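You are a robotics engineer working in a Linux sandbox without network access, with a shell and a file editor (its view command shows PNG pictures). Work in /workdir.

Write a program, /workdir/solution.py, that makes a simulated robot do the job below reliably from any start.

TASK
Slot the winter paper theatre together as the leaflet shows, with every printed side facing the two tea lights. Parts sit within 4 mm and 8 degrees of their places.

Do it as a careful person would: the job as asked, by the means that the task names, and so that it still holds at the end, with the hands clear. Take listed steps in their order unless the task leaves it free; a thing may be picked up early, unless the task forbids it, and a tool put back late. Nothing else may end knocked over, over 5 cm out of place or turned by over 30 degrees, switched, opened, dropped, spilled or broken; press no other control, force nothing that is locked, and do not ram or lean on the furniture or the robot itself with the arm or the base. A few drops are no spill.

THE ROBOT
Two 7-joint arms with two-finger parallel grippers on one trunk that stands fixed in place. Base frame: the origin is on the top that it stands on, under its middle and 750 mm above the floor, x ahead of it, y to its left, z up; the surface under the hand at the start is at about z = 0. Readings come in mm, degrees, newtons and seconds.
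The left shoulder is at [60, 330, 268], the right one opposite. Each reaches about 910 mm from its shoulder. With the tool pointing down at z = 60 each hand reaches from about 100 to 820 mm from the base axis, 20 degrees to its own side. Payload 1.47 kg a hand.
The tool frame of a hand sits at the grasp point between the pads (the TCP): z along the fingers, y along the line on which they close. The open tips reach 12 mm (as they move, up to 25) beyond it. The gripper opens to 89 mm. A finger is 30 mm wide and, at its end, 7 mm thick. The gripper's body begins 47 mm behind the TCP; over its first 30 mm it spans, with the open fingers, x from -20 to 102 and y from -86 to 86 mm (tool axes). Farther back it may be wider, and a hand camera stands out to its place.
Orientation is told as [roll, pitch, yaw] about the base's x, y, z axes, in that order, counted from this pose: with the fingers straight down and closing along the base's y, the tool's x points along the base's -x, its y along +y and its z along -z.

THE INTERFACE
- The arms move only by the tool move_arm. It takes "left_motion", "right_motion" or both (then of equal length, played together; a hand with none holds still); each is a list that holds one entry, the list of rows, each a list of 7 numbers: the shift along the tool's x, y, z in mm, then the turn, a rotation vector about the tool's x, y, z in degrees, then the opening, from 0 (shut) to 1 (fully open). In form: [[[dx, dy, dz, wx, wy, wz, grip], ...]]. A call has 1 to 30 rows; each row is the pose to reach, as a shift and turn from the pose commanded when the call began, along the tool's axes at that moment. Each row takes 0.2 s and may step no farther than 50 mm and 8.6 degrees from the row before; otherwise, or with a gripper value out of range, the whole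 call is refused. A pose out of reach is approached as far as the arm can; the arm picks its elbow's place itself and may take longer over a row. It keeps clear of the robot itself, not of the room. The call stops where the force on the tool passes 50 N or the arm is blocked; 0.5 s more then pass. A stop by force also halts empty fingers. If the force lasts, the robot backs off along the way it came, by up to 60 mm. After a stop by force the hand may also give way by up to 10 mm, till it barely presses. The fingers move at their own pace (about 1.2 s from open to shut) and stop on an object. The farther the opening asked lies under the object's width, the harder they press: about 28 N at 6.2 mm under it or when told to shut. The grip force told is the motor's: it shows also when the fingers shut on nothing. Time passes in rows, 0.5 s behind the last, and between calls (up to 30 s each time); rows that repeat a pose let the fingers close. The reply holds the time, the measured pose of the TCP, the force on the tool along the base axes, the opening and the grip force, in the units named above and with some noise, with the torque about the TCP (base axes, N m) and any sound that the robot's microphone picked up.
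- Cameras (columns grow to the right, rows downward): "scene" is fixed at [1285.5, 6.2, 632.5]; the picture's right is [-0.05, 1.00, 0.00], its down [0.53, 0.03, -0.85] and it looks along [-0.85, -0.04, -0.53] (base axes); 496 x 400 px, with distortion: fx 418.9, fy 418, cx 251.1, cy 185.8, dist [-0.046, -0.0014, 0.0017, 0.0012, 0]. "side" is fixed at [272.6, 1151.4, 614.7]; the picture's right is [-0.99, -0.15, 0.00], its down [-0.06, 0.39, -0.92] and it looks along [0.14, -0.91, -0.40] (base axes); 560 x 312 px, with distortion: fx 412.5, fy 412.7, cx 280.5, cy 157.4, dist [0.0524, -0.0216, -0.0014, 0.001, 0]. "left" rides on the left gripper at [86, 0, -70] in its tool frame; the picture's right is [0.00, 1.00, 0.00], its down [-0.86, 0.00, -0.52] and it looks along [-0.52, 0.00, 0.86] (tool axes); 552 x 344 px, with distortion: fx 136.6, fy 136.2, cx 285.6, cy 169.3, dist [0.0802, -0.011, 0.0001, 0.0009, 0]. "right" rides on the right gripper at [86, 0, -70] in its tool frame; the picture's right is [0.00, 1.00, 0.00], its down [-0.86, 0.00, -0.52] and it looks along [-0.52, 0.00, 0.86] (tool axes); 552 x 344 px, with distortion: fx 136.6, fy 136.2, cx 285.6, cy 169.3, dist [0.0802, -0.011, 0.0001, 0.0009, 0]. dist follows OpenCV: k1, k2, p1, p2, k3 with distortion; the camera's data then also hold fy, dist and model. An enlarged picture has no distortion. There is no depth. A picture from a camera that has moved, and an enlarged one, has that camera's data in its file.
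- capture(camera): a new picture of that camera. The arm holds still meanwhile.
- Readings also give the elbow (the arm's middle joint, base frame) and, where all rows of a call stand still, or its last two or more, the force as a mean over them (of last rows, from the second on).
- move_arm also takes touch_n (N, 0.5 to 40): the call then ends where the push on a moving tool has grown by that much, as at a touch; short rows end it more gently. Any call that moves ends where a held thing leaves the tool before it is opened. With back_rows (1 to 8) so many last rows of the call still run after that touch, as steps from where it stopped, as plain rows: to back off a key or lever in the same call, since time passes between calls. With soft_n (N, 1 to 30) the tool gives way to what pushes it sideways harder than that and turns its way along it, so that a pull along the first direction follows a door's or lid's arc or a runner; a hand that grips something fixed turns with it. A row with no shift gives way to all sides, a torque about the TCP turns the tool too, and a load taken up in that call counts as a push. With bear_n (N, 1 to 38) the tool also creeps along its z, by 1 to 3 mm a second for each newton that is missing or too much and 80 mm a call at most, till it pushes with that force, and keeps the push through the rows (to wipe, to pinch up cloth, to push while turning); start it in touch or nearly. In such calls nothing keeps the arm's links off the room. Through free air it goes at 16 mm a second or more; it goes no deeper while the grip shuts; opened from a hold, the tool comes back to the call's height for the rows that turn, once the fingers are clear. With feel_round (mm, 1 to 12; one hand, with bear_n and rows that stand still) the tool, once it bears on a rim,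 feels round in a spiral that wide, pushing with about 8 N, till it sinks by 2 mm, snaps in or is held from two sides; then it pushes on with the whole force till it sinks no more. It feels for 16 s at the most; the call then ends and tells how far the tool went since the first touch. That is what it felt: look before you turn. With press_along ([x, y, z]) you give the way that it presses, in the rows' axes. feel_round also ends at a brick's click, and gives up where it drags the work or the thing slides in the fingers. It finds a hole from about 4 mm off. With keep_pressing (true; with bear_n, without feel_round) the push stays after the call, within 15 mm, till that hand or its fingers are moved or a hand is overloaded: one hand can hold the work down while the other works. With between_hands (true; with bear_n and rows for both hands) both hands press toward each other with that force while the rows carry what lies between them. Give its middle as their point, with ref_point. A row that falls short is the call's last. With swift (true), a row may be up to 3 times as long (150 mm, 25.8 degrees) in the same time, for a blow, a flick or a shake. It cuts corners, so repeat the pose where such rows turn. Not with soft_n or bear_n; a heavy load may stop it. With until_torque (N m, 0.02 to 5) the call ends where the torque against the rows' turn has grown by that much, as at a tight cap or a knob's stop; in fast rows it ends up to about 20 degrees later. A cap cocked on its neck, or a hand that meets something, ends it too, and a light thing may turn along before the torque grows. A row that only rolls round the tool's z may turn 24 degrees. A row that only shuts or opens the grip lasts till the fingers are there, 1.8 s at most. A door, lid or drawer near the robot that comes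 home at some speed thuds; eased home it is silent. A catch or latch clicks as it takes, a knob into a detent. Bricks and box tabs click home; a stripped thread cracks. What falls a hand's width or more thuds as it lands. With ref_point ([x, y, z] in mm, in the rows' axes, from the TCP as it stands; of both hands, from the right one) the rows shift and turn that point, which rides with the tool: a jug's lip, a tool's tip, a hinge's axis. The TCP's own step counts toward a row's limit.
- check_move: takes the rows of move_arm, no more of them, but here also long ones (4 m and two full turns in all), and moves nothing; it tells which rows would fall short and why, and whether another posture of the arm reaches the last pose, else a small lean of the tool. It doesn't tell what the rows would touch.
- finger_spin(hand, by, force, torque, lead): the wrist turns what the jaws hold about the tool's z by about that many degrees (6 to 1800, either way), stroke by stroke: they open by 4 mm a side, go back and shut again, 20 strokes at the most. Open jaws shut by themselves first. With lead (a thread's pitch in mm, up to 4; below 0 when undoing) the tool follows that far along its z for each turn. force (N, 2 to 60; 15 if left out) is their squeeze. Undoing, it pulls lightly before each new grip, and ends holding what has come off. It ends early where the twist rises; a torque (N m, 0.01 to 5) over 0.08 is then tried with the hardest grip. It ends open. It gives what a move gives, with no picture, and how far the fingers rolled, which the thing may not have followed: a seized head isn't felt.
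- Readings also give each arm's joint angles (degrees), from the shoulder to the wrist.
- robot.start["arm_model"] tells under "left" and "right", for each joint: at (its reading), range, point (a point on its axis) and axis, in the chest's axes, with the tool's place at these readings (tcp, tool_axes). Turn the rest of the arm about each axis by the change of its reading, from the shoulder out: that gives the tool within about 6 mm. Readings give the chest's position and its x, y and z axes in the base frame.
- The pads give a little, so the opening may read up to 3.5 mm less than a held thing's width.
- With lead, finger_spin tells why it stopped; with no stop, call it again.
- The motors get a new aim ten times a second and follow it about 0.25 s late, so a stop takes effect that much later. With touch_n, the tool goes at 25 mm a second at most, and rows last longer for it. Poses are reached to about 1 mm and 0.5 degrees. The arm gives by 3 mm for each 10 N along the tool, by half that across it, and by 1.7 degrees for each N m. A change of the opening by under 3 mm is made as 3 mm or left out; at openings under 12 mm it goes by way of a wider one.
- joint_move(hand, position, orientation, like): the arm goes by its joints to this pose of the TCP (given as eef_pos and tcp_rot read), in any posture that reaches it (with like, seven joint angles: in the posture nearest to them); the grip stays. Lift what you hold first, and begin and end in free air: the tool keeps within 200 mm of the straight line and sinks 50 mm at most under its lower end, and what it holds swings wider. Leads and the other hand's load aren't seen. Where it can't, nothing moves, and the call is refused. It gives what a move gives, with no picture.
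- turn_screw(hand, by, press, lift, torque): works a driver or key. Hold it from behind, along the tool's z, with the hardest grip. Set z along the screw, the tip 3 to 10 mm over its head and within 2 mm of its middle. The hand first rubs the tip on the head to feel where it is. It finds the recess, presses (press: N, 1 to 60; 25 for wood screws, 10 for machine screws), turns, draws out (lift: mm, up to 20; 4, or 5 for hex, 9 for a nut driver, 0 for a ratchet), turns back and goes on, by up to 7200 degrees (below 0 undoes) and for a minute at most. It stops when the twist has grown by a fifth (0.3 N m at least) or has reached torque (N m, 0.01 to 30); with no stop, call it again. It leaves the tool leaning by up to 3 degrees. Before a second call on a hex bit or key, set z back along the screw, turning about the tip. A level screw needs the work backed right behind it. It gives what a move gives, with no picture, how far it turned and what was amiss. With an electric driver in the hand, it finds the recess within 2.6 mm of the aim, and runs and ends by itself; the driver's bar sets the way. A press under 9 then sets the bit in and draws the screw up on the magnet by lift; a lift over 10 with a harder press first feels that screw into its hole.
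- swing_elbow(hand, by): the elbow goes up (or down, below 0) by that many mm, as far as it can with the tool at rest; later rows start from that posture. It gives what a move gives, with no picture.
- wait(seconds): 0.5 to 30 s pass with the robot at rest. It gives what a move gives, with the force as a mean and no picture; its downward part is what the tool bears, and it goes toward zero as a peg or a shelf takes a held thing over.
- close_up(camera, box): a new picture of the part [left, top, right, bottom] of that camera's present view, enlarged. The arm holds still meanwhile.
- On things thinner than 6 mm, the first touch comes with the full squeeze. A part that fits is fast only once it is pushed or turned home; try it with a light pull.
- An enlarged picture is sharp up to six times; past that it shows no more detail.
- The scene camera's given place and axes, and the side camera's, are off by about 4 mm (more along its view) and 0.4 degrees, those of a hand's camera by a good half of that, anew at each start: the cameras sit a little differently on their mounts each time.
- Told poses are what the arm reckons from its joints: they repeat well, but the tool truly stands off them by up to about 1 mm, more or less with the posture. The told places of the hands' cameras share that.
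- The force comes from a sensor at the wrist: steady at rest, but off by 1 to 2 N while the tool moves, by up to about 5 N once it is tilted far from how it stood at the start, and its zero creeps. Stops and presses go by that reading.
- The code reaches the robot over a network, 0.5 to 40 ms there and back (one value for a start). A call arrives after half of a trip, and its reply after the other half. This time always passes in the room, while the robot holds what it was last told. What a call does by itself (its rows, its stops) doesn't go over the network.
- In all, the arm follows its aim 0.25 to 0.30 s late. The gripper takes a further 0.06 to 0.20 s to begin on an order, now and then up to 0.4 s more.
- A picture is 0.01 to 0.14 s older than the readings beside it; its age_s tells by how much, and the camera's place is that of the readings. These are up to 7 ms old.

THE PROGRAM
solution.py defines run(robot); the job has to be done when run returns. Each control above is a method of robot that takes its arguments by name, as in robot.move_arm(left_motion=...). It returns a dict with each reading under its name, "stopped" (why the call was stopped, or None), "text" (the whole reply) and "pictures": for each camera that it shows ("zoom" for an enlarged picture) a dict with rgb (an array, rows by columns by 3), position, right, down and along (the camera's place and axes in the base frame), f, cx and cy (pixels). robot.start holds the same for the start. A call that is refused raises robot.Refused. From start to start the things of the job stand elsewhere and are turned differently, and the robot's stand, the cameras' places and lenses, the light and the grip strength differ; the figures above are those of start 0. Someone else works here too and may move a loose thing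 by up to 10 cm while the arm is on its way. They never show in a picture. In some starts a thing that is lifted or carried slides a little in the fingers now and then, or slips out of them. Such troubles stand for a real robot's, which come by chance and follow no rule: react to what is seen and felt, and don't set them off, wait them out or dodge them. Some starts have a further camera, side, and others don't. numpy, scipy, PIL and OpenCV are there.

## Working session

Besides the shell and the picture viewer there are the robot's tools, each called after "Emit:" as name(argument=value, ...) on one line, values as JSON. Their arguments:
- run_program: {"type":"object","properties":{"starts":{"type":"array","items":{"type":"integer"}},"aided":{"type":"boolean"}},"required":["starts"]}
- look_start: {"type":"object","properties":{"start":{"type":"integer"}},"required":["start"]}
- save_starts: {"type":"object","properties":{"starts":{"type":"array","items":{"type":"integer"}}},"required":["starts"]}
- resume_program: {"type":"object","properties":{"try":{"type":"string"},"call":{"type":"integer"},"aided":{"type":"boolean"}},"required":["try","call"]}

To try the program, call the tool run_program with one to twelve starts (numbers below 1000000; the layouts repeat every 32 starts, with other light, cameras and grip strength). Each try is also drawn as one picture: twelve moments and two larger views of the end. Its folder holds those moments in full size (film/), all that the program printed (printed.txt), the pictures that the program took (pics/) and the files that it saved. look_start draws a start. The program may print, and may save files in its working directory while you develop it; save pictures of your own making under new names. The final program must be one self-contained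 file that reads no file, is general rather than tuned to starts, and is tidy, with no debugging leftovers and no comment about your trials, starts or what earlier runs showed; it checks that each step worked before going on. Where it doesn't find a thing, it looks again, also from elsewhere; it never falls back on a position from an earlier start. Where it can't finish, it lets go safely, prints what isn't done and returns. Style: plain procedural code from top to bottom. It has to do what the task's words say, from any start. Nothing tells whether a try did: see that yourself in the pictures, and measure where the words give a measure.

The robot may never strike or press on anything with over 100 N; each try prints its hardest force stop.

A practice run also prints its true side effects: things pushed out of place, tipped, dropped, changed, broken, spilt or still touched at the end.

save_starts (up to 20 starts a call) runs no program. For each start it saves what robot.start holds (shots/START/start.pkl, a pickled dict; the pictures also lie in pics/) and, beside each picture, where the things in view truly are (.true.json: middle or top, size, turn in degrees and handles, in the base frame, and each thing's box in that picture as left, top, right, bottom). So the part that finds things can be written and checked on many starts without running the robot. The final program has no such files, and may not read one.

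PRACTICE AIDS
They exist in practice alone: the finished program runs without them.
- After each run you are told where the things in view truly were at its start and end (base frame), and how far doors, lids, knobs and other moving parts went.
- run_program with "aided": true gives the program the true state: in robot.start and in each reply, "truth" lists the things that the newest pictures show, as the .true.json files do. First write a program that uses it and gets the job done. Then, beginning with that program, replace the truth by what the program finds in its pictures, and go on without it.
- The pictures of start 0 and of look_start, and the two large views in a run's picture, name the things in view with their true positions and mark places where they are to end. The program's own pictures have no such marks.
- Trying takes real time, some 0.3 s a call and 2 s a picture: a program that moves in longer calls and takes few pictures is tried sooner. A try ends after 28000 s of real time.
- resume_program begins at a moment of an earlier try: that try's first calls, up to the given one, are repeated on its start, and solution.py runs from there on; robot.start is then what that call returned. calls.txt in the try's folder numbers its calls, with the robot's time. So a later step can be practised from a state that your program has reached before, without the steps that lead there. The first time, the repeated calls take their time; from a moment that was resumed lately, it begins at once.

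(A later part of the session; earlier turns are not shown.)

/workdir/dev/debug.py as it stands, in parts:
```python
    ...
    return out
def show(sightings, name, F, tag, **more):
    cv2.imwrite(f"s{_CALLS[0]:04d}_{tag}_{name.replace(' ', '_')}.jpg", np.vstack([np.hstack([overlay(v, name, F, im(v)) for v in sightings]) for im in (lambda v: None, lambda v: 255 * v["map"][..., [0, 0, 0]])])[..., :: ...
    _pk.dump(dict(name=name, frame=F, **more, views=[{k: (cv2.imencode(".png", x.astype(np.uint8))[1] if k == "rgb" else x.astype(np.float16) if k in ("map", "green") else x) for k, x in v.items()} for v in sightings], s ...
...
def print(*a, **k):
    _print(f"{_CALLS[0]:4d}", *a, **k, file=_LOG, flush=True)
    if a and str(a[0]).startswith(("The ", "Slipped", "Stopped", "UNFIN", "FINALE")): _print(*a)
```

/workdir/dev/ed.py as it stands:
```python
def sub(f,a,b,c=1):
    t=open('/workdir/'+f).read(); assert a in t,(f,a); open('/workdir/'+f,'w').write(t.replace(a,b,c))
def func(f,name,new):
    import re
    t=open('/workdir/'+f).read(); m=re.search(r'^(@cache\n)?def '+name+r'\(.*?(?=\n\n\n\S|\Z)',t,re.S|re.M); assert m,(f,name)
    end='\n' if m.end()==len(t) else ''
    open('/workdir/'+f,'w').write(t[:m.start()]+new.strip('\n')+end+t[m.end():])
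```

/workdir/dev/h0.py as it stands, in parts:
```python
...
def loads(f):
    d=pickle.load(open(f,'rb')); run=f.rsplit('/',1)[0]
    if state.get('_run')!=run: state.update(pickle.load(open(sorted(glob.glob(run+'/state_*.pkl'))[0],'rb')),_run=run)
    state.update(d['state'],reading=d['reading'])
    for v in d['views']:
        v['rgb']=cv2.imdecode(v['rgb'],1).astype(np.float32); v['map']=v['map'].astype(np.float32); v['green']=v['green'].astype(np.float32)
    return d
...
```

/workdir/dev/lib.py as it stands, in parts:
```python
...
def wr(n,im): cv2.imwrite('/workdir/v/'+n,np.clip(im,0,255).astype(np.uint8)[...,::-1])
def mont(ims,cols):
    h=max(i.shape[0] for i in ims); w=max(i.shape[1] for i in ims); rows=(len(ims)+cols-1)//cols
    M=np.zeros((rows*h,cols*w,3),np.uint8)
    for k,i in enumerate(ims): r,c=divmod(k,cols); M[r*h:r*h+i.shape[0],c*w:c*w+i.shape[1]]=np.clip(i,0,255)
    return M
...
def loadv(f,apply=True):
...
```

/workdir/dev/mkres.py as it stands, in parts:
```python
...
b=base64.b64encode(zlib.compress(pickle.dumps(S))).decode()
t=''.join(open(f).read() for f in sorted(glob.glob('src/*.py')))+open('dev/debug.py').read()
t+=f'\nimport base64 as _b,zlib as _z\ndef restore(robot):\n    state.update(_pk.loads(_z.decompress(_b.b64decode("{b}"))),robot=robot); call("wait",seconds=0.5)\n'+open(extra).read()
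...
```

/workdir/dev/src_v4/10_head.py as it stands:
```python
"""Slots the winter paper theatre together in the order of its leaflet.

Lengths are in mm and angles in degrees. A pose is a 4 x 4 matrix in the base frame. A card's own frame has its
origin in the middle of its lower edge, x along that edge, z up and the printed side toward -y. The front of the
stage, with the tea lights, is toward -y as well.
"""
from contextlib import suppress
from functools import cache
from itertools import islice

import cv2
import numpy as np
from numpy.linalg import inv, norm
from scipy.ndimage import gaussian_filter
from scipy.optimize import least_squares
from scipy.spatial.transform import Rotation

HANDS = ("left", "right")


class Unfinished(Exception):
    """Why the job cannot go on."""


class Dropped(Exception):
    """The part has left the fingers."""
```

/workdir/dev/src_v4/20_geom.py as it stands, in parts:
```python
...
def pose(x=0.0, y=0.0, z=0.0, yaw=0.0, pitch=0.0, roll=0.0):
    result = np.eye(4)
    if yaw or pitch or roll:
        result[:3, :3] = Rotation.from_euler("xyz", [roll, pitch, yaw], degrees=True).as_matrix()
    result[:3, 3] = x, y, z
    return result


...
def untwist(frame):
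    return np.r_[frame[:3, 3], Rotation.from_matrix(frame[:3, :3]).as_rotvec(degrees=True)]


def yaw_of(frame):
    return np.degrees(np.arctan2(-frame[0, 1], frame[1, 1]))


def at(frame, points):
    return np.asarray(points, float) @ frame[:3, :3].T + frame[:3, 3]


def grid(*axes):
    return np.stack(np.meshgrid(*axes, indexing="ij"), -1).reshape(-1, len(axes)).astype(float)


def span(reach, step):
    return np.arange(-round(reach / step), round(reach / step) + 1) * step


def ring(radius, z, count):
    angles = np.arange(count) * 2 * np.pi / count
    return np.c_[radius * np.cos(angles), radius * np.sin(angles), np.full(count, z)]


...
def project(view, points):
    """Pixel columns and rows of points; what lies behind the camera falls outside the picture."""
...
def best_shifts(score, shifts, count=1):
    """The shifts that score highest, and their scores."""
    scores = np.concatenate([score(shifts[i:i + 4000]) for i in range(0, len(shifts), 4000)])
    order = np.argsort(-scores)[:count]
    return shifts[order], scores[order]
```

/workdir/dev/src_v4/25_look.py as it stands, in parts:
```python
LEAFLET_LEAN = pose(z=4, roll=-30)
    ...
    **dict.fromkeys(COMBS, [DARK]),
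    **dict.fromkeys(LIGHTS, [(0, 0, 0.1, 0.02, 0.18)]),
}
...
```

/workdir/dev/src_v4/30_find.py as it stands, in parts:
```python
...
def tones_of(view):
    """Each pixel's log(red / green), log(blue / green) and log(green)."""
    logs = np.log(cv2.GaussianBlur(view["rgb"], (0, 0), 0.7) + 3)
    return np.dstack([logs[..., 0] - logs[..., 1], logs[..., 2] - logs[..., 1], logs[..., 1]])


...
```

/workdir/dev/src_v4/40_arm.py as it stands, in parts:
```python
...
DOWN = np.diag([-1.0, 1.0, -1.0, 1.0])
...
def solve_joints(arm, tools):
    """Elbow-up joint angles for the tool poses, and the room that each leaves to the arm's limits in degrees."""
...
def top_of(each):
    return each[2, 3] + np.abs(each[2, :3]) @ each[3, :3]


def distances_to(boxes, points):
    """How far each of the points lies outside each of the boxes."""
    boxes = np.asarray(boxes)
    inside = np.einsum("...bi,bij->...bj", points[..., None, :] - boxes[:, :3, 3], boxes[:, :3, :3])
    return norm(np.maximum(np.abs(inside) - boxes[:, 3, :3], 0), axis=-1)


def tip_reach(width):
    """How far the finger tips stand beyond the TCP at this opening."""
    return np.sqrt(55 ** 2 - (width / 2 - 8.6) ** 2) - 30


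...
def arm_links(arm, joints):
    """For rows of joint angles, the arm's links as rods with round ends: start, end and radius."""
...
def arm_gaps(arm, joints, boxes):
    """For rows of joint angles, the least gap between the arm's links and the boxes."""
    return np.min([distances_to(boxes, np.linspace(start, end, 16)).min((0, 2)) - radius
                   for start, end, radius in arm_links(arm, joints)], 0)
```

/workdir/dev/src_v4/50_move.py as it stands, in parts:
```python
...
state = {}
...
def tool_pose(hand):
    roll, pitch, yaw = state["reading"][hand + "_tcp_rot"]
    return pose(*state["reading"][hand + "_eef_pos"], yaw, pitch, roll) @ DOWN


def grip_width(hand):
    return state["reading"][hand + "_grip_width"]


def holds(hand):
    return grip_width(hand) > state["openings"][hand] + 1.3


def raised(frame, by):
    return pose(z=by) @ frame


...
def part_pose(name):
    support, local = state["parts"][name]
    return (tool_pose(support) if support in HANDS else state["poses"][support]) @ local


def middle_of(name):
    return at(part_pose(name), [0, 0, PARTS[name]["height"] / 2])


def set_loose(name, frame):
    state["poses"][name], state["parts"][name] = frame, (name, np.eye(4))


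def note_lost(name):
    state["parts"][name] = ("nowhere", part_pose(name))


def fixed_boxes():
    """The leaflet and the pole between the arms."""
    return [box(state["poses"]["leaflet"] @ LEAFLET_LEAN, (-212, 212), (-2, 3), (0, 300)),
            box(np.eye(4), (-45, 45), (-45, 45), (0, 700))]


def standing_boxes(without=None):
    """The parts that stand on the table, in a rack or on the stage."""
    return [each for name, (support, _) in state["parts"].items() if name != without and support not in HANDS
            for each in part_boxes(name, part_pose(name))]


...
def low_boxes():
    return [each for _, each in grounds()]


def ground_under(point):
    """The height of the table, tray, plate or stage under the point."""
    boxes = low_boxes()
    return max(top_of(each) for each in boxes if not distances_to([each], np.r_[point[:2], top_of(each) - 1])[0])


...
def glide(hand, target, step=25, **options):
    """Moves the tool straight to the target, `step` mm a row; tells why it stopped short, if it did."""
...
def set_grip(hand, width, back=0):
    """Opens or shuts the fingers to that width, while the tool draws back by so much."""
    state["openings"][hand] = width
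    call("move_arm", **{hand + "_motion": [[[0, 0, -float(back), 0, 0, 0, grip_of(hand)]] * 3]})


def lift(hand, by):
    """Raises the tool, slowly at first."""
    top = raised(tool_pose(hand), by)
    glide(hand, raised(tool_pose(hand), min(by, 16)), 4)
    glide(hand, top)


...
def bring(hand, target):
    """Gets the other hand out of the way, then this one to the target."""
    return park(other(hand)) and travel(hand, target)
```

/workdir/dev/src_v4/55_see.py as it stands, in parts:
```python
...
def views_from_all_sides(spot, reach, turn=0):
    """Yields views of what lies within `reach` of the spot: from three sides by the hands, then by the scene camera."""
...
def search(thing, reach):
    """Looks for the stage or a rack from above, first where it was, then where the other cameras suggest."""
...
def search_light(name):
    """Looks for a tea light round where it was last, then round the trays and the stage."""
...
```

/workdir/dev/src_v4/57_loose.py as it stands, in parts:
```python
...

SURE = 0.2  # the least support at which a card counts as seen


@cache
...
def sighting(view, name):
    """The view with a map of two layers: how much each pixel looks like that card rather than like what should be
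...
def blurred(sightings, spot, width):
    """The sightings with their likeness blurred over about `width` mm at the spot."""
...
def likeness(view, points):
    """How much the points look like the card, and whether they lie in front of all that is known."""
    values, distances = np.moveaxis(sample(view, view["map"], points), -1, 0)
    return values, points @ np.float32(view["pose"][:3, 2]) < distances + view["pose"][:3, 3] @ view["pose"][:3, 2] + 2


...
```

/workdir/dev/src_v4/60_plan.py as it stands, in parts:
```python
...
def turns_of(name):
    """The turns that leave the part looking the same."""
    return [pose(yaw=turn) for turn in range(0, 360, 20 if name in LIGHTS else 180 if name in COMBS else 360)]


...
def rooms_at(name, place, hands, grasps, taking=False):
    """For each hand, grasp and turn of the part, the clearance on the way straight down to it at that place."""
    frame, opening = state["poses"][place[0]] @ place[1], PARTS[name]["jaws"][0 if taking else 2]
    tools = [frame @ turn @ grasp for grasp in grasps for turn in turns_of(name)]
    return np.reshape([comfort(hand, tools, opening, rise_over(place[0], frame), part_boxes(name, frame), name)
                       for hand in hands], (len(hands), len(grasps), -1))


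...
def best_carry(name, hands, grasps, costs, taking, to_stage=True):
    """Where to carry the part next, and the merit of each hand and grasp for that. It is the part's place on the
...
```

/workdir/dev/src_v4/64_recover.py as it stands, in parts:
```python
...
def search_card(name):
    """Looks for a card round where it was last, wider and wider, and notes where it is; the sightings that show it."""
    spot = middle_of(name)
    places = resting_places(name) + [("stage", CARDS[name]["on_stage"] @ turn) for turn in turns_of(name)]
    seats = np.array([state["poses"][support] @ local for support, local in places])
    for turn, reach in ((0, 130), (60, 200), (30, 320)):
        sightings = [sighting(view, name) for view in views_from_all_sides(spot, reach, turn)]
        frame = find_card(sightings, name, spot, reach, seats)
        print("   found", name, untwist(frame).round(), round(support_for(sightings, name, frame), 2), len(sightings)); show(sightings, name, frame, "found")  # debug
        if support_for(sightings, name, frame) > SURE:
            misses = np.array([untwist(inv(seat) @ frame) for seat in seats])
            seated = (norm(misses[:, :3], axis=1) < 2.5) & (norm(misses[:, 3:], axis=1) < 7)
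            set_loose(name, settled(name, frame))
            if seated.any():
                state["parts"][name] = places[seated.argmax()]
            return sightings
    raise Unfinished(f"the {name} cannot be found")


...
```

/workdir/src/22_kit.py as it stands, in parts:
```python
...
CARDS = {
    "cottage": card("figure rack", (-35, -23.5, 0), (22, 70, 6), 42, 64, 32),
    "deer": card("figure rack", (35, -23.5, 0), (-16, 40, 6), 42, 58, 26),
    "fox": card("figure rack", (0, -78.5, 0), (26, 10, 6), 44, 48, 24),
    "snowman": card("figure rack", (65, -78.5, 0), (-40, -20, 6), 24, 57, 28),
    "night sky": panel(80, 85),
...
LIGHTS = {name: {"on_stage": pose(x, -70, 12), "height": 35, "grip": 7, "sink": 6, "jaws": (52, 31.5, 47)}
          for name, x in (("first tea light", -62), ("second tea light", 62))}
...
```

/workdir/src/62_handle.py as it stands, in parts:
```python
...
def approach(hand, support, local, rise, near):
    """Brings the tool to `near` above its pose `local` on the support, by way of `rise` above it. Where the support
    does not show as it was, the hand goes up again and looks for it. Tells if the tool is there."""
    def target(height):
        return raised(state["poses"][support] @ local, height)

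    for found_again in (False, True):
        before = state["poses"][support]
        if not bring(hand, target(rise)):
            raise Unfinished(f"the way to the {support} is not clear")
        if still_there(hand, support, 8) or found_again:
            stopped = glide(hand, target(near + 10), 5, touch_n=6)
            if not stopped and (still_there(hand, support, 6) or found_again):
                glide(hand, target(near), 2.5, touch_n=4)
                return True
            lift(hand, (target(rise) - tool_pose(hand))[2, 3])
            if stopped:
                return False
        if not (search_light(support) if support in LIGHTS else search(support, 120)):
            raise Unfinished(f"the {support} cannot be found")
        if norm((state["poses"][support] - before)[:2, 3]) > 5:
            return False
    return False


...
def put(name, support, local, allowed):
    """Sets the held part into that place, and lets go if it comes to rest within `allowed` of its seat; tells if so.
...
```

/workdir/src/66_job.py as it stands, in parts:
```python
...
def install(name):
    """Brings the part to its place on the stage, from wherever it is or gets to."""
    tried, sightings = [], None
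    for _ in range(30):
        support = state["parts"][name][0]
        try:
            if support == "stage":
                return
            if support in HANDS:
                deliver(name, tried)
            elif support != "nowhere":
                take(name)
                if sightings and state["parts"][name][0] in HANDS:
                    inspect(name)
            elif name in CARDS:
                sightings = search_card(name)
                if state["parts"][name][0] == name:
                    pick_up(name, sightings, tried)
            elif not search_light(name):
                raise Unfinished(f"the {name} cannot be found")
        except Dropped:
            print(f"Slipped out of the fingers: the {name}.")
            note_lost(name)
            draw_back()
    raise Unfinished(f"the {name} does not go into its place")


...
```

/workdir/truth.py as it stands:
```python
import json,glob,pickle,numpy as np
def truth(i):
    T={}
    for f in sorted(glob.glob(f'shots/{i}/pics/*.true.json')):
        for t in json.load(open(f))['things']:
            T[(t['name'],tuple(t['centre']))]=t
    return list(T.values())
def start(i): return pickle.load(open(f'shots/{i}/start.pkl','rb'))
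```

```bash
cd /workdir && sed -n '160,178p;255,290p' runs/039_start3/log.txt | cut -c1-170; sed -n '/^12[0-9][0-9]/p' runs/039_start3/calls.txt | sed -n 12,20p | cut -c1-200
```

```text
 650 INJECT second tea light [601. 215.  94.]
 652 Slipped out of the fingers: the second tea light.
 656    light second tea light [667. 435.   3.] 0.66
 656 second tea light left merit 26 grasp [ -0. -12.  35.  16. -16.  89.]
 660    measure second tea light [-0.88 -6.7   0.  ] 0.18 48
 663    light second tea light [668. 438.   3.] 0.52
 666    measure second tea light [-16.71  -1.74  11.82] 0.2 48
 668    measure second tea light [-17.53   1.75   5.82] 0.05 48
 670    STOP move_arm stopped in row 17 (left hand): the arm was blocked (upper arm on something outside); the commanded pose is now the measured one
 672    STOP move_arm stopped in row 3 (left hand): the arm was blocked (upper arm on something outside); the commanded pose is now the measured one
 673    [ lifted [  -7.8   -5.2 1004.5] yaw -83 tilt 92 ] w 51.5 call 673
 676    light second tea light [669. 423.   3.] 0.46
 676 second tea light left merit 26 grasp [ -0. -12.  35.  16. -16.  89.]
 680    measure second tea light [-15.82  -1.95  11.82] 0.09 48
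 683    light second tea light [669. 421.   3.] 0.52
 686    measure second tea light [-16.2   -0.19  11.82] 0.17 48
 688    measure second tea light [-15.06   3.33   5.82] 0.06 48
 690    STOP move_arm stopped in row 17 (left hand): the arm was blocked (upper arm on something outside); the commanded pose is now the measured one
 691    STOP move_arm stopped in row 2 (left hand): the arm was blocked (upper arm on something outside); the commanded pose is now the measured one
 891    light second tea light [ 639. -154.    3.] 0.25
 894    light second tea light [505. 298.   3.] 0.17
 897    light second tea light [504. 299.   3.] 0.16
 900    light second tea light [504. 297.   3.] 0.15
 903    light second tea light [494.  88.   3.] 0.36
 908    light second tea light [512.  97.   3.] 0.42
 908 second tea light left merit 26 grasp [ -0. -12.  35.  16. -16.  89.]
 914    measure second tea light [ 8.68 11.39  0.  ] 0.11 48
 920    light second tea light [ 660. -135.    3.] 0.28
 926    light second tea light [497. 309.   3.] 0.17
 929    light second tea light [523.  86.   3.] 0.36
 935    light second tea light [505. 297.   3.] 0.16
 938    light second tea light [504. 299.   3.] 0.16
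 941    light second tea light [504. 297.   3.] 0.15
 944    light second tea light [493.  88.   3.] 0.37
 949    light second tea light [512.  96.   3.] 0.45
 954    measure second tea light [10.11 10.8   0.  ] 0.05 48
 956    measure second tea light [-6.28  7.98 -0.  ] 0.01 48
 960    gripped [ 0.5 -0.  -0.3  0.2 -0.  -0.1] 31.7 0.0
 964    [ lifted [127.4 145.6 999.5] yaw -83 tilt 135 ] w 51.5 call 964
 967    light second tea light [504. 297.   3.] 0.16
 973    light second tea light [ 305. -157.    3.] 0.27
 976    light second tea light [ 556. -132.    3.] 0.24
 982    light second tea light [504. 298.   3.] 0.15
 985    light second tea light [504. 299.   3.] 0.15
 988    light second tea light [504. 297.   3.] 0.15
 991    light second tea light [495. 312.   3.] 0.17
 996    light second tea light [497. 313.   3.] 0.18
 999    light second tea light [310. -13.   3.] 0.28
1002    light second tea light [ 281. -114.    3.] 0.12
1005    light second tea light [ 560. -585.    3.] 0.22
1008    light second tea light [ 319. -565.    3.] 0.13
1008 UNFINISHED the second tea light cannot be found
1011 FINALE t 2638.4 calls 1011 seen 13 worst 31.8 odd {'cottage': ([-28.2, 2.7, 0.0], 0, 0.0), 'deer': ([-14.1, -10.0, 0.0], 0, 0.0), 'fox': ([-6.2, 10.4, 0.0], 0, 0.0),
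1211 2034.8 s wait
1212 2034.8 s close_up
1213 2036.8 s move_arm
1214 2036.8 s close_up
1215 2038.6 s move_arm
1216 2043.2 s move_arm
1217 2044.8 s move_arm
1218 2045.8 s move_arm
1219 2045.9 s close_up
```

View /workdir/runs/039_start3/film.png

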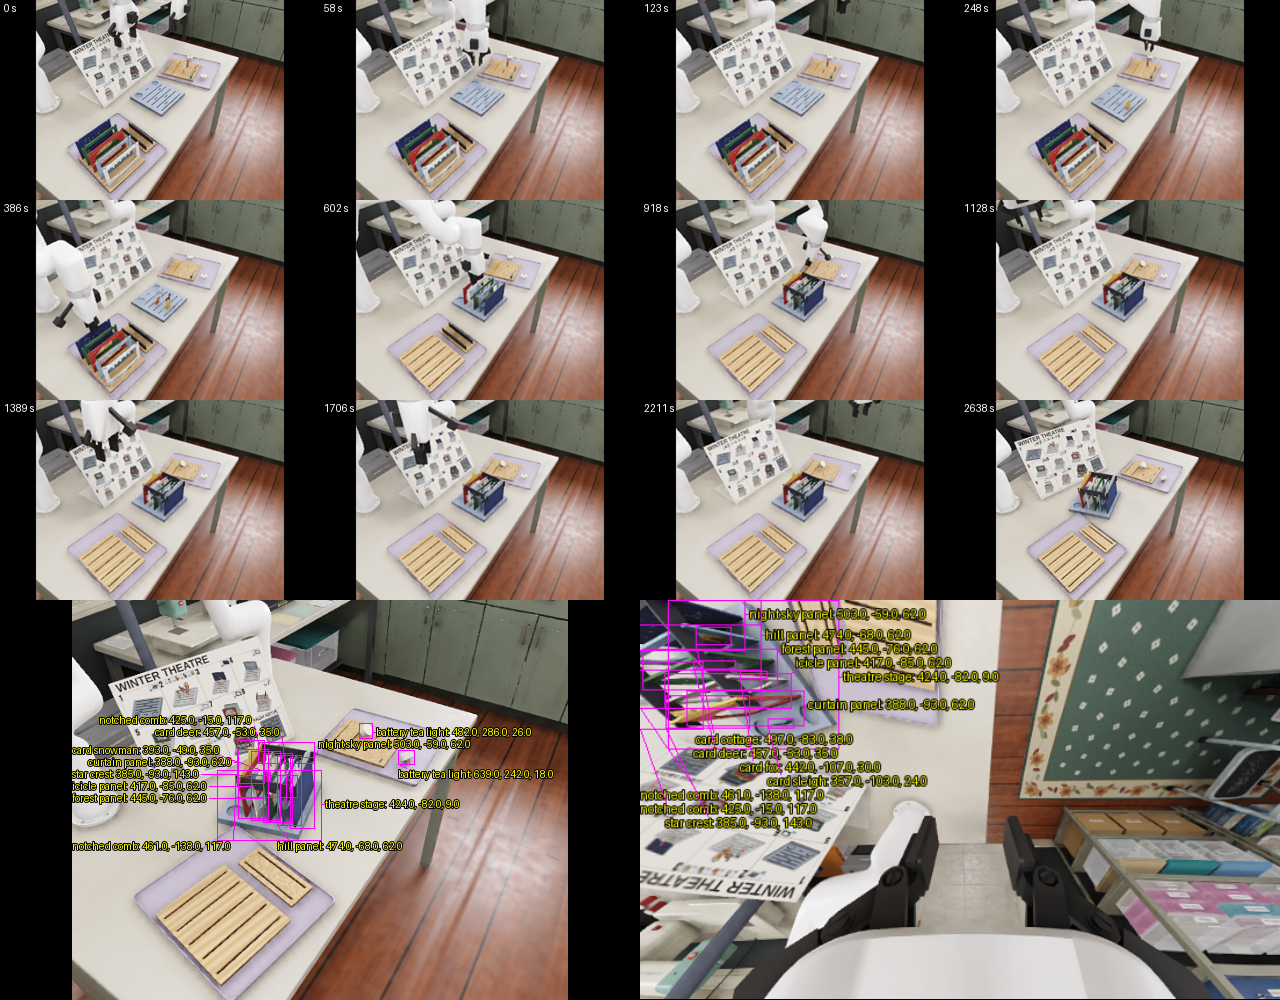

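```bash
cd /workdir && cp runs/036_start3/state_first_tea_light.pkl runs/039_start3/ && cat > /tmp/a.py <<'E'
exec(open('/workdir/dev/lib.py').read())
for f in ['v0660','v0666','v0668','v0673','v0688']:
    d,v=loadv(glob.glob('/workdir/runs/039_start3/'+f+'*')[0]); h='left'; j=np.array([state['reading'][h+'_joint angles']]); arm=state['arms'][h]
    T=tool_pose(h); js,room=solve_joints(arm,[T,raised(T,-30)])
    print(f,T[:3,3],j,js.round(),room,arm['swivel'],arm_gaps(arm,j,fixed_boxes()[:1]),arm_gaps(arm,js,fixed_boxes()[:1]),state['reading'][h+'_elbow'])
    print('   ',[round(float(distances_to(fixed_boxes()[:1],np.linspace(s,e,16)).min()-r)) for s,e,r in arm_links(arm,j)])
print(state['poses']['leaflet'][:3,3],yaw_of(state['poses']['leaflet']),at(state['poses']['leaflet']@LEAFLET_LEAN,[[-210,0,297],[210,0,297]]))
ims=[]
for f in ['v0914','v0954','v0956']:
    d,v=loadv(glob.glob('/workdir/runs/039_start3/'+f+'*')[0]); print([(t['name'],t['centre']) for t in d['truth'] if 'stage' in t['name']],tool_pose('left')[:3,3]); ims.append(v['rgb'])
for f in ['v0660','v0668']: ims.append(loadv(glob.glob('/workdir/runs/039_start3/'+f+'*')[0])[1]['rgb'])
wr('a.png',mont([cv2.resize(i,(400,400*i.shape[0]//i.shape[1])) for i in ims],3))
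E
python /tmp/a.py
```

```text
v0660 [656.9 440.8 105.1] [[ 17.1  31.  -35.  106.2  48.6  42.1 102.7]] [[ 17.  31. -35. 106.  49.  42. 103.]
 [ 17.  35. -35. 106.  54.  41.  99.]] [32.09 30.54] 35 [72.04] [72.08 67.69] [248.0, 303.1, 497.0]
    [79, 182, 192, 251, 327, 378, 121, 72]
v0666 [657.3 444.2 104.3] [[ 16.1  31.2 -34.4 105.8  48.3  42.3 102.8]] [[ 17.  31. -35. 106.  49.  42. 103.]
 [ 17.  35. -35. 106.  54.  41.  99.]] [32.42 30.86] 35 [70.3] [71.03 66.61] [249.0, 306.0, 496.0]
    [79, 182, 192, 252, 330, 381, 119, 70]
v0668 [657.3 443.9  77.6] [[ 14.7  33.9 -32.2 105.9  51.3  40.  100.2]] [[ 17.  35. -35. 106.  53.  41.  99.]
 [ 17.  39. -35. 105.  59.  40.  95.]] [31.13 29.98] 35 [65.] [67.08 61.77] [260.9, 305.9, 486.9]
    [77, 176, 186, 247, 319, 369, 114, 65]
v0673 [653.2 434.4  88.5] [[ 56.3  75.5 -84.1 106.3  80.2  61.2 175.4]] [[  25.   31.  -35.  112.   13.   26. -149.]
 [  26.   36.  -35.  112.   19.   23. -153.]] [16.07 12.95] 35 [-4.06] [76.79 70.94] [261.9, 122.2, 335.9]
    [-4, 16, 50, 110, 281, 344, 103, 80]
v0688 [658.6 426.7  77. ] [[ 16.3  33.4 -31.8 106.7  51.2  38.9 101.6]] [[ 19.  34. -35. 106.  54.  40. 100.]
 [ 19.  39. -35. 106.  59.  39.  96.]] [30.2 29.1] 35 [67.96] [70.5  65.09] [258.0, 300.9, 488.1]
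    [77, 176, 186, 244, 311, 361, 117, 68]
[323.08  16.25   0.  ] 88.10000000000001 [[ 167.7  -188.71  261.21]
 [ 181.62  231.06  261.21]]
[('theatre stage', [522.0, -19.0, 9.0])] [516.3 108.5 104.9]
[('theatre stage', [522.0, -19.0, 9.0])] [515.6 107.7 104.9]
[('theatre stage', [522.0, -19.0, 9.0])] [516.  108.3  76.4]
```

View /workdir/v/a.png

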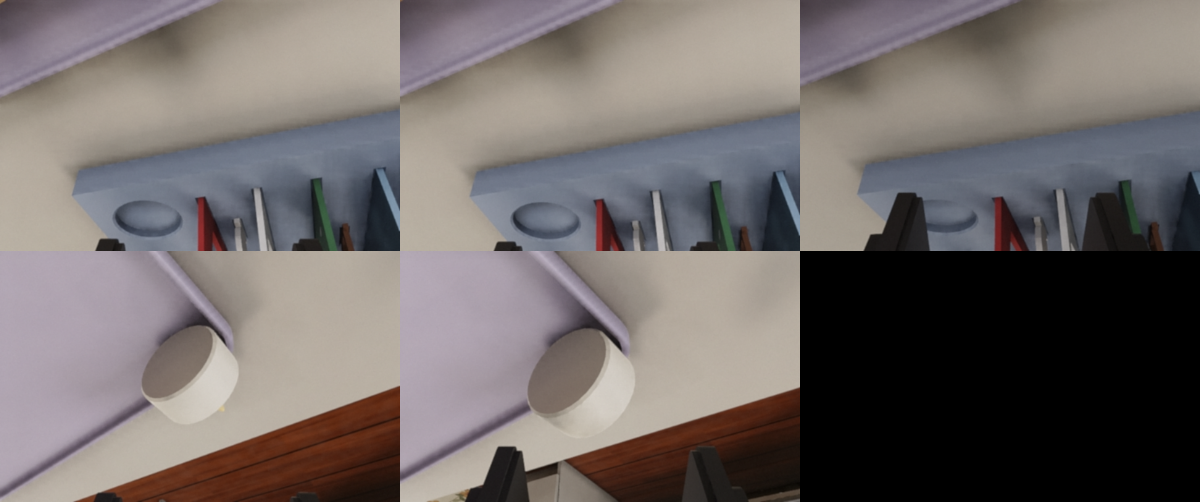

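```bash
cd /workdir; cat dev/h0.py; ls runs/0[23]*/s*found*.pkl | wc -l; cat > /tmp/a.py <<'E'
exec(open('/workdir/dev/lib.py').read())
# light's shape: side view
d,v=loadv(glob.glob('/workdir/runs/039_start3/v0668*')[0]); t=tones_of(v); im=v['rgb']
print(im.shape)
tab=t[60,450]
for n,p in dict(base=(165,245),side=(225,290),side2=(150,310),side3=(235,240),tray=(80,100),rim=(190,275)).items(): print(n,(t[p]-tab).round(2))
print([ (t['size'],t['centre']) for t in d['truth'] if 'light' in t['name']])
E
python /tmp/a.py
```

```text
exec(open('/workdir/dev/lib.py').read())
def loads(f):
    d=pickle.load(open(f,'rb')); run=f.rsplit('/',1)[0]
    if state.get('_run')!=run: state.update(pickle.load(open(sorted(glob.glob(run+'/state_*.pkl'))[0],'rb')),_run=run)
    state.update(d['state'],reading=d['reading'])
    for v in d['views']:
        v['rgb']=cv2.imdecode(v['rgb'],1).astype(np.float32); v['map']=v['map'].astype(np.float32); v['green']=v['green'].astype(np.float32)
    return d
def overlay(v,name,F,im=None,size=330):
    im=(v['rgb'] if im is None else im); c=at(F,[0,0,CARDS[name]['height']/2]); u,w=[float(a[0]) for a in project(v,c[None])]
    r=(max(CARDS[name]['width'],CARDS[name]['height'])*.62+15)*v['f']/at(inv(v['pose']),c)[2]; s=size/2/r
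    M=np.array([[s,0,size/2-u*s],[0,s,size/2-w*s]]); out=cv2.warpAffine(np.clip(im,0,255).astype(np.uint8),M,(size,size),flags=cv2.INTER_CUBIC)
    for C in SHAPES[name]:
        P=np.c_[project(v,at(F,np.insert(C,1,0,1)))]; cv2.polylines(out,[np.int32((P@M[:,:2].T+M[:,2])*8)],True,(255,0,255) if facing(v,F[None])[0]>0 else (0,255,0),1,cv2.LINE_AA,3)
    return out
97
(347, 552, 3)
base [ 0.05 -0.01 -0.44]
side [-0.03  0.02  0.18]
side2 [-0.02  0.01  0.1 ]
side3 [-0.01  0.    0.07]
tray [ 0.01  0.14 -0.05]
rim [-0.03  0.03  0.19]
[([37.0, 37.0, 35.0], [471.0, 296.0, 26.0]), ([37.0, 37.0, 35.0], [660.0, 438.0, 23.0])]
```

```bash
cd /workdir && cat > /tmp/e.py <<'E'
exec(open('/workdir/dev/ed.py').read())
func('src/50_move.py','ground_under','''
def ground_under(points):
    """The height of the table, tray, plate or stage under each point."""
    boxes = np.array(low_boxes())
    tops = [top_of(each) for each in boxes]
    boxes[:, 3, 2] = np.inf
    return np.where(distances_to(boxes, points) == 0, tops, 0).max(-1)
''')
sub('src/25_look.py','''[(0, 0, 0.1, 0.02, 0.18)]),''','''[(0, 0, 0.1, 0.02, 0.18), (0, 0, 0.1, 0.02, 0.18), (0.05, 0, -0.45, 0.03, 0.2), (0.05, -0.3, 0.05, 0.05, 0.2)]),''')
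E
python /tmp/e.py; cat > src/58_light.py <<'E'


# ---------------------------------------------------------------- finding a tea light that stands or lies anyhow

def light_match(sightings, rows, width):
    """For each row (the middle of a tea light's body, and the bearing and tilt of its flame), how much more the body
    looks like a light than what lies just past its silhouette."""
    middles = np.float32(rows[:, None, :3])
    flames = np.float32(Rotation.from_euler("yz", rows[:, :2:-1], degrees=True).apply([0, 0, 1])[:, None])
    total = 0
    for view in sightings:
        outward = np.cross(middles - np.float32(view["pose"][:3, 3]), np.float32(ring(1, 0, 18) @ view["pose"][:3, :3].T))
        outward /= norm(outward, axis=2, keepdims=True)
        along = (outward * flames).sum(2, keepdims=True)
        rim = 9 * np.clip(4 * along, -1, 1) * flames + 18.5 * (outward - along * flames) / np.sqrt(np.maximum(1 - along ** 2, 0.06))
        inner, open_to_view = likeness(view, middles + rim - width * outward)
        outer, core, flame = (likeness(view, middles + each)[0] for each in (rim + width * outward, rim / 2, 18 * flames))
        total += (open_to_view * ((inner + core) / 2 * (1.3 - outer) - 0.3 - 0.3 * outer + 0.05 * flame)).mean(1)
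    return total / len(sightings)


def find_light(sightings, spot, reach):
    """The pose that fits a tea light best within `reach` of the spot, and the support for it."""
    places, random = grid(span(reach, 7), span(reach, 7), [0]) + [*spot[:2], 0], np.random.default_rng(0)
    places[:, 2] = ground_under(places)
    ways = np.r_[[(9, 0, 0)], grid([19], range(0, 360, 45), [90, 135])]
    rows = (np.pad(places, ((0, 0), (0, 2)))[:, None] + np.pad(ways, ((0, 0), (2, 0)))).reshape(-1, 5)
    for size, count in ((6, 300), (4, 150), (3, 60), (2, 30), (1.5, 20), (1, 10), (0.5, 1)):
        views = blurred(sightings, spot, 0.4 * size)
        best, scores = best_shifts(lambda each: light_match(views, each, 1.5 + 0.6 * size), rows, count)
        rows = best.repeat(4000 // count, 0)
        rows = np.r_[best, rows + random.normal(size=rows.shape) * size * [0.5, 0.5, 0.3, 4, 2]]
    return pose(*best[0]) @ pose(z=-9), scores[0]
E
cat > dev/n2.py <<'E'
exec(open('/workdir/dev/h0.py').read())
seen=set()
for f in sorted(glob.glob('/workdir/runs/0[23]*/s*found*.pkl'))[::-1]:
    run=f.rsplit('/',1)[0]
    if run in seen or not glob.glob(run+'/state_*.pkl'): continue
    d=loads(f); T=[t for t in d['truth'] or [] if 'light' in t['name']]
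    if state['parts']['first tea light'][0]=='stage' or not T: continue
    spot=d['frame'][:3,3]; L=[part_pose(n)[:3,3] for n in LIGHTS]
    if min(norm((l-spot)[:2]) for l in L)>170: continue
    seen.add(run); set_loose(d['name'],d['frame'])
    old={n:part_pose(n) for n in LIGHTS}
    for n in LIGHTS: note_lost(n)
    out=[]; t0=time.time()
    for n in LIGHTS:
        S=[sighting(v,n) for v in d['views']]
        F,s=find_light(S,spot,200); set_loose(n,F)
        c=at(F,[0,0,17.5]); t=min(T,key=lambda t:norm(c-t['centre']))
        out.append(f"{(c-t['centre']).round()} tilt {np.degrees(np.arccos(F[2,2])):.0f} s {s:.2f} d {norm((c-spot)[:2]):.0f}")
    F,s=find_light([sighting(v,'first tea light') for v in d['views']],spot+[0,0,0],1) 
    print(run[-11:],' | '.join(out),f'{time.time()-t0:.0f}s')
E
python dev/n2.py
```

```text
/036_start7 [ 0. -0. -1.] tilt 3 s 0.76 d 170 | [ 1. -1.  1.] tilt 9 s 0.71 d 188 9s
036_start37 [ 1.  1. -0.] tilt 0 s 0.98 d 74 | [-2.  5. -9.] tilt 125 s 0.33 d 80 8s
036_start19 [ 1.  0. -1.] tilt 1 s 1.02 d 121 | [ 1. -0. -1.] tilt 1 s 1.00 d 95 9s
036_start16 [  1. -15.   2.] tilt 67 s 0.34 d 140 | [ 0. -4. -3.] tilt 128 s 0.09 d 147 9s
036_start13 [ 0.  1. -0.] tilt 5 s 0.74 d 267 | [ 1. -0. -0.] tilt 14 s 0.21 d 95 9s
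/030_start6 [ 1. -2.  2.] tilt 0 s 0.93 d 122 | [ 1. -2.  1.] tilt 8 s 0.87 d 187 9s
/030_start5 [-1.  0.  1.] tilt 0 s 0.73 d 154 | [ -2.  -2. -12.] tilt 174 s 0.24 d 152 9s
/028_start9 [ 0.  1. -0.] tilt 3 s 0.81 d 247 | [-2.  5. -5.] tilt 126 s 0.21 d 247 9s
028_start17 [ 1. -0. -0.] tilt 1 s 0.98 d 76 | [ 1. -0.  0.] tilt 0 s 0.51 d 170 9s
/026_start8 [2. 0. 1.] tilt 20 s 0.72 d 142 | [1. 1. 1.] tilt 11 s 0.49 d 195 9s
/026_start0 [ 0. -0.  0.] tilt 3 s 1.00 d 140 | [  4.  -2. -10.] tilt 153 s 0.26 d 137 10s
/025_start0 [-1. -0.  1.] tilt 0 s 0.99 d 113 | [  3.  -1. -12.] tilt 155 s 0.27 d 113 10s
```

```bash
cd /workdir && cat > dev/n3.py <<'E'
exec(open('/workdir/dev/h0.py').read())
def crop(v,c,im):
    u,w=[float(a[0]) for a in project(v,np.array(c,float)[None])]; r=50*v['f']/at(inv(v['pose']),c)[2]; s=75/r
    return cv2.warpAffine(np.clip(im,0,255).astype(np.uint8),np.array([[s,0,75-u*s],[0,s,75-w*s]]),(150,150),flags=cv2.INTER_CUBIC)
if __name__=='__main__':
  ims=[]
  for run in sys.argv[1:]:
    f=sorted(glob.glob(f'/workdir/runs/{run}/s*found*.pkl'))[-1]; d=loads(f); set_loose(d['name'],d['frame'])
    for n in LIGHTS: note_lost(n)
    S=[sighting(v,n) for v in d['views']]
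    for t in [t for t in d['truth'] if 'light' in t['name']]:
        ims+=[crop(v,t['centre'],v['rgb']) for v in S]+[crop(v,t['centre'],255*v['map'][...,[0,0,0]]) for v in S]
  wr('a.png',mont(ims,8))
E
python dev/n3.py 036_start16 036_start13
```

```text
(no output)
```

View /workdir/v/a.png

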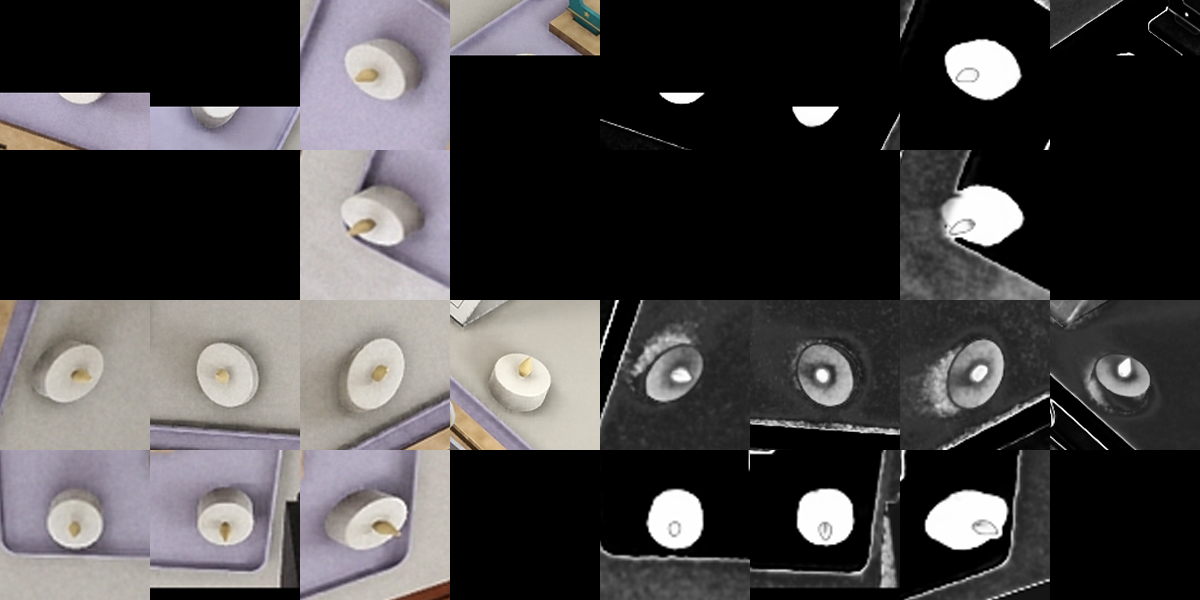

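```bash
cd /workdir && grep -h -E ' light (first|second)' runs/02[3-9]*/log.txt runs/03[0-6]*/log.txt | awk '{print $NF}' | sort -n | tr '\n' ' '; echo; grep -h -E 'measure (first|second)' runs/028*/log.txt runs/03[0-6]*/log.txt | awk '{print $(NF-1)}' | sort -n | head -24 | tr '\n' ' '; cat > /tmp/e.py <<'E'
exec(open('/workdir/dev/ed.py').read())
func('src/58_light.py','find_light','''
def find_light(sightings, name, spot, reach):
    """The support for the pose that fits a tea light best within `reach` of the spot, and that pose."""
    places, random = grid(span(reach, 7), span(reach, 7), [0]) + [*spot[:2], 0], np.random.default_rng(0)
    places[:, 2] = ground_under(places)
    places = places[distances_to(standing_boxes(name), places + [0, 0, 9]).min(1) > 8]
    ways = np.r_[[(9, 0, 0)], grid([19], range(0, 360, 45), [90, 135])]
    rows = (np.pad(places, ((0, 0), (0, 2)))[:, None] + np.pad(ways, ((0, 0), (2, 0)))).reshape(-1, 5)
    for size, count in ((6, 300), (4, 150), (3, 60), (2, 30), (1.5, 20), (1, 10), (0.5, 1)):
        views = blurred(sightings, spot, 0.4 * size)
        best, scores = best_shifts(lambda each: light_match(views, each, 1.5 + 0.6 * size), rows, count)
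        rows = best.repeat(4000 // count, 0)
        rows = np.r_[best, rows + random.normal(size=rows.shape) * size * [0.5, 0.5, 0.3, 4, 2]]
    frame = pose(*best[0])
    if abs(frame[2, 2]) > 0.9:
        frame = pose(*best[0, :3])
    elif frame[2, 2] > 0.5:
        frame = frame @ pose(pitch=180)
    return scores[0], frame @ pose(z=-9)


def search_fallen_light(name):
    """Looks for a tea light round where it was last, wider and wider, and notes how it lies; tells if it shows."""
    spot, found = middle_of(name), []
    for turn, reach in SEARCHES:
        sightings = [sighting(view, name) for view in views_from_all_sides(spot, reach, turn)]
        found.append(find_light(sightings, name, spot, reach))
        print("   fallen", name, untwist(found[-1][1]).round(), round(np.degrees(np.arccos(found[-1][1][2, 2]))), round(found[-1][0], 2)); show(sightings, name, found[-1][1], "fallen")  # debug
        if found[-1][0] > 0.5:
            break
    support, frame = max(found, key=lambda option: option[0])
    if support > 0.7 * SURE:
        set_loose(name, frame)
    return support > 0.7 * SURE
''')
sub('src/57_loose.py','''counts as seen
''','''counts as seen
SEARCHES = ((0, 130), (60, 200), (30, 320))  # from which side a search begins, and how far it reaches
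''')
sub('src/64_recover.py','in ((0, 130), (60, 200), (30, 320)):','in SEARCHES:')
open('/workdir/src/64_recover.py','a').write('''

def stand_up(name):
    """Finds a tea light that may have tumbled, takes it across its body and sets it on a rack's plate, so far upright
    that it tips onto its base; tells if it was found."""
    if not search_fallen_light(name):
        return False
    leans = span(105, 7.5)
    grasps, as_upright = (np.array([pose(z=height, pitch=lean) @ pose(z=tip_reach(37) - 4) @ DOWN
                                    for lean in np.clip(leans, -limit, limit)]) for height, limit in ((9, 105), (17, 55)))
    taking = rooms_at(name, state["parts"][name], HANDS, grasps, True)
    place, table = best_carry(name, HANDS, as_upright, np.abs(leans) / 8, taking, False)
    print("   stand up", name, table.max().round(), leans[table.max(0).argmax()], taking.max().round(), place[0])  # debug
    if table.max() <= 0:
        raise Unfinished(f"the {name} lies where no hand can take it")
    number, best = np.unravel_index(table.argmax(), table.shape)
    hand, target = HANDS[number], part_pose(name) @ turns_of(name)[taking[number, best].argmax()] @ grasps[best]
    opening, holding, _ = LIGHTS[name]["jaws"]
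    set_grip(hand, opening)
    arrived = bring(hand, raised(target, 70))
    note_lost(name)
    if arrived:
        if not glide(hand, target, 4, touch_n=4):
            set_grip(hand, holding)
        print("   gripped", grip_width(hand))  # debug
        if holds(hand):
            state["parts"][name] = (hand, inv(as_upright[best]))
        lift(hand, 70)
        if holds(hand):
            put(name, *place, 12)
    return True
''')
sub('src/62_handle.py','''        if not (search_light(support) if support in LIGHTS else search(support, 120)):
''','''        if support in LIGHTS:
            return False
        if not search(support, 120):
''')
sub('src/62_handle.py','''    elif name in CARDS:
        note_lost(name)''','''    else:
        note_lost(name)''')
sub('src/66_job.py','''    tried, sightings = [], None
''','''    tried, sightings, light_searches = [], None, cycle((search_light, stand_up))
''')
sub('src/66_job.py','''            elif not search_light(name):
''','''            elif not any(next(light_searches)(name) for _ in range(2)):
''')
sub('src/10_head.py','import islice','import cycle, islice')
sub('dev/debug.py','''def show(sightings, name, F, tag, **more):
    cv2''','''def show(sightings, name, F, tag, **more):
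    if name in CARDS: cv2''')
E
python /tmp/e.py; sed -i 's/F,s=find_light(S,spot,200)/s,F=find_light(S,n,spot,200)/; /spot+\[0,0,0\],1/d' dev/n2.py; python dev/n2.py
```

```text
0.11 0.11 0.11 0.12 0.52 0.52 0.54 0.56 0.59 0.59 0.6 0.6 0.61 0.61 0.61 0.61 0.61 0.62 0.62 0.62 0.62 0.63 0.63 0.63 0.63 0.64 0.64 0.64 0.65 0.65 0.66 0.66 0.66 0.66 0.67 0.67 0.67 0.68 0.69 0.69 0.69 0.7 0.71 0.71 0.72 0.72 0.73 0.74 0.75 0.75 0.76 0.76 0.79 0.83 
0.66 0.67 0.69 0.72 0.75 0.75 0.75 0.76 0.76 0.77 0.77 0.78 0.79 0.79 0.79 0.8 0.8 0.8 0.8 0.8 0.8 0.8 0.81 0.81 /036_start7 [ 1. -0. -1.] tilt 0 s 0.76 d 170 | [ 0. -0.  1.] tilt 0 s 0.71 d 187 6s
036_start37 [ 1.  1. -0.] tilt 0 s 0.98 d 74 | [15.  6. -4.] tilt 130 s 0.15 d 216 6s
036_start19 [ 1.  0. -1.] tilt 0 s 1.02 d 121 | [ 1.  0. -1.] tilt 0 s 1.00 d 95 6s
036_start16 [  1. -15.   2.] tilt 67 s 0.34 d 140 | [-312. -231.   -2.] tilt 92 s 0.10 d 241 6s
036_start13 [-0.  0. -0.] tilt 0 s 0.74 d 266 | [ 0. -2. -0.] tilt 0 s 0.21 d 95 6s
/030_start6 [ 1. -2.  2.] tilt 0 s 0.93 d 122 | [-0. -2.  1.] tilt 0 s 0.87 d 186 7s
/030_start5 [-0.  0.  1.] tilt 0 s 0.73 d 154 | [-1. -2. -1.] tilt 0 s 0.20 d 127 7s
/028_start9 [ 0.  1. -0.] tilt 0 s 0.81 d 246 | [13.  1. -6.] tilt 117 s 0.16 d 122 6s
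028_start17 [ 0. -0. -0.] tilt 0 s 0.98 d 76 | [ 1. -0. -0.] tilt 0 s 0.51 d 170 6s
/026_start8 [-1.  1.  2.] tilt 0 s 0.72 d 140 | [-1.  1.  1.] tilt 0 s 0.49 d 194 6s
/026_start0 [1. 0. 0.] tilt 0 s 1.00 d 140 | [ -29. -139.  -15.] tilt 105 s 0.07 d 47 6s
/025_start0 [-1. -0.  1.] tilt 0 s 0.99 d 113 | [-146.  -17.   -6.] tilt 99 s 0.06 d 296 6s
```

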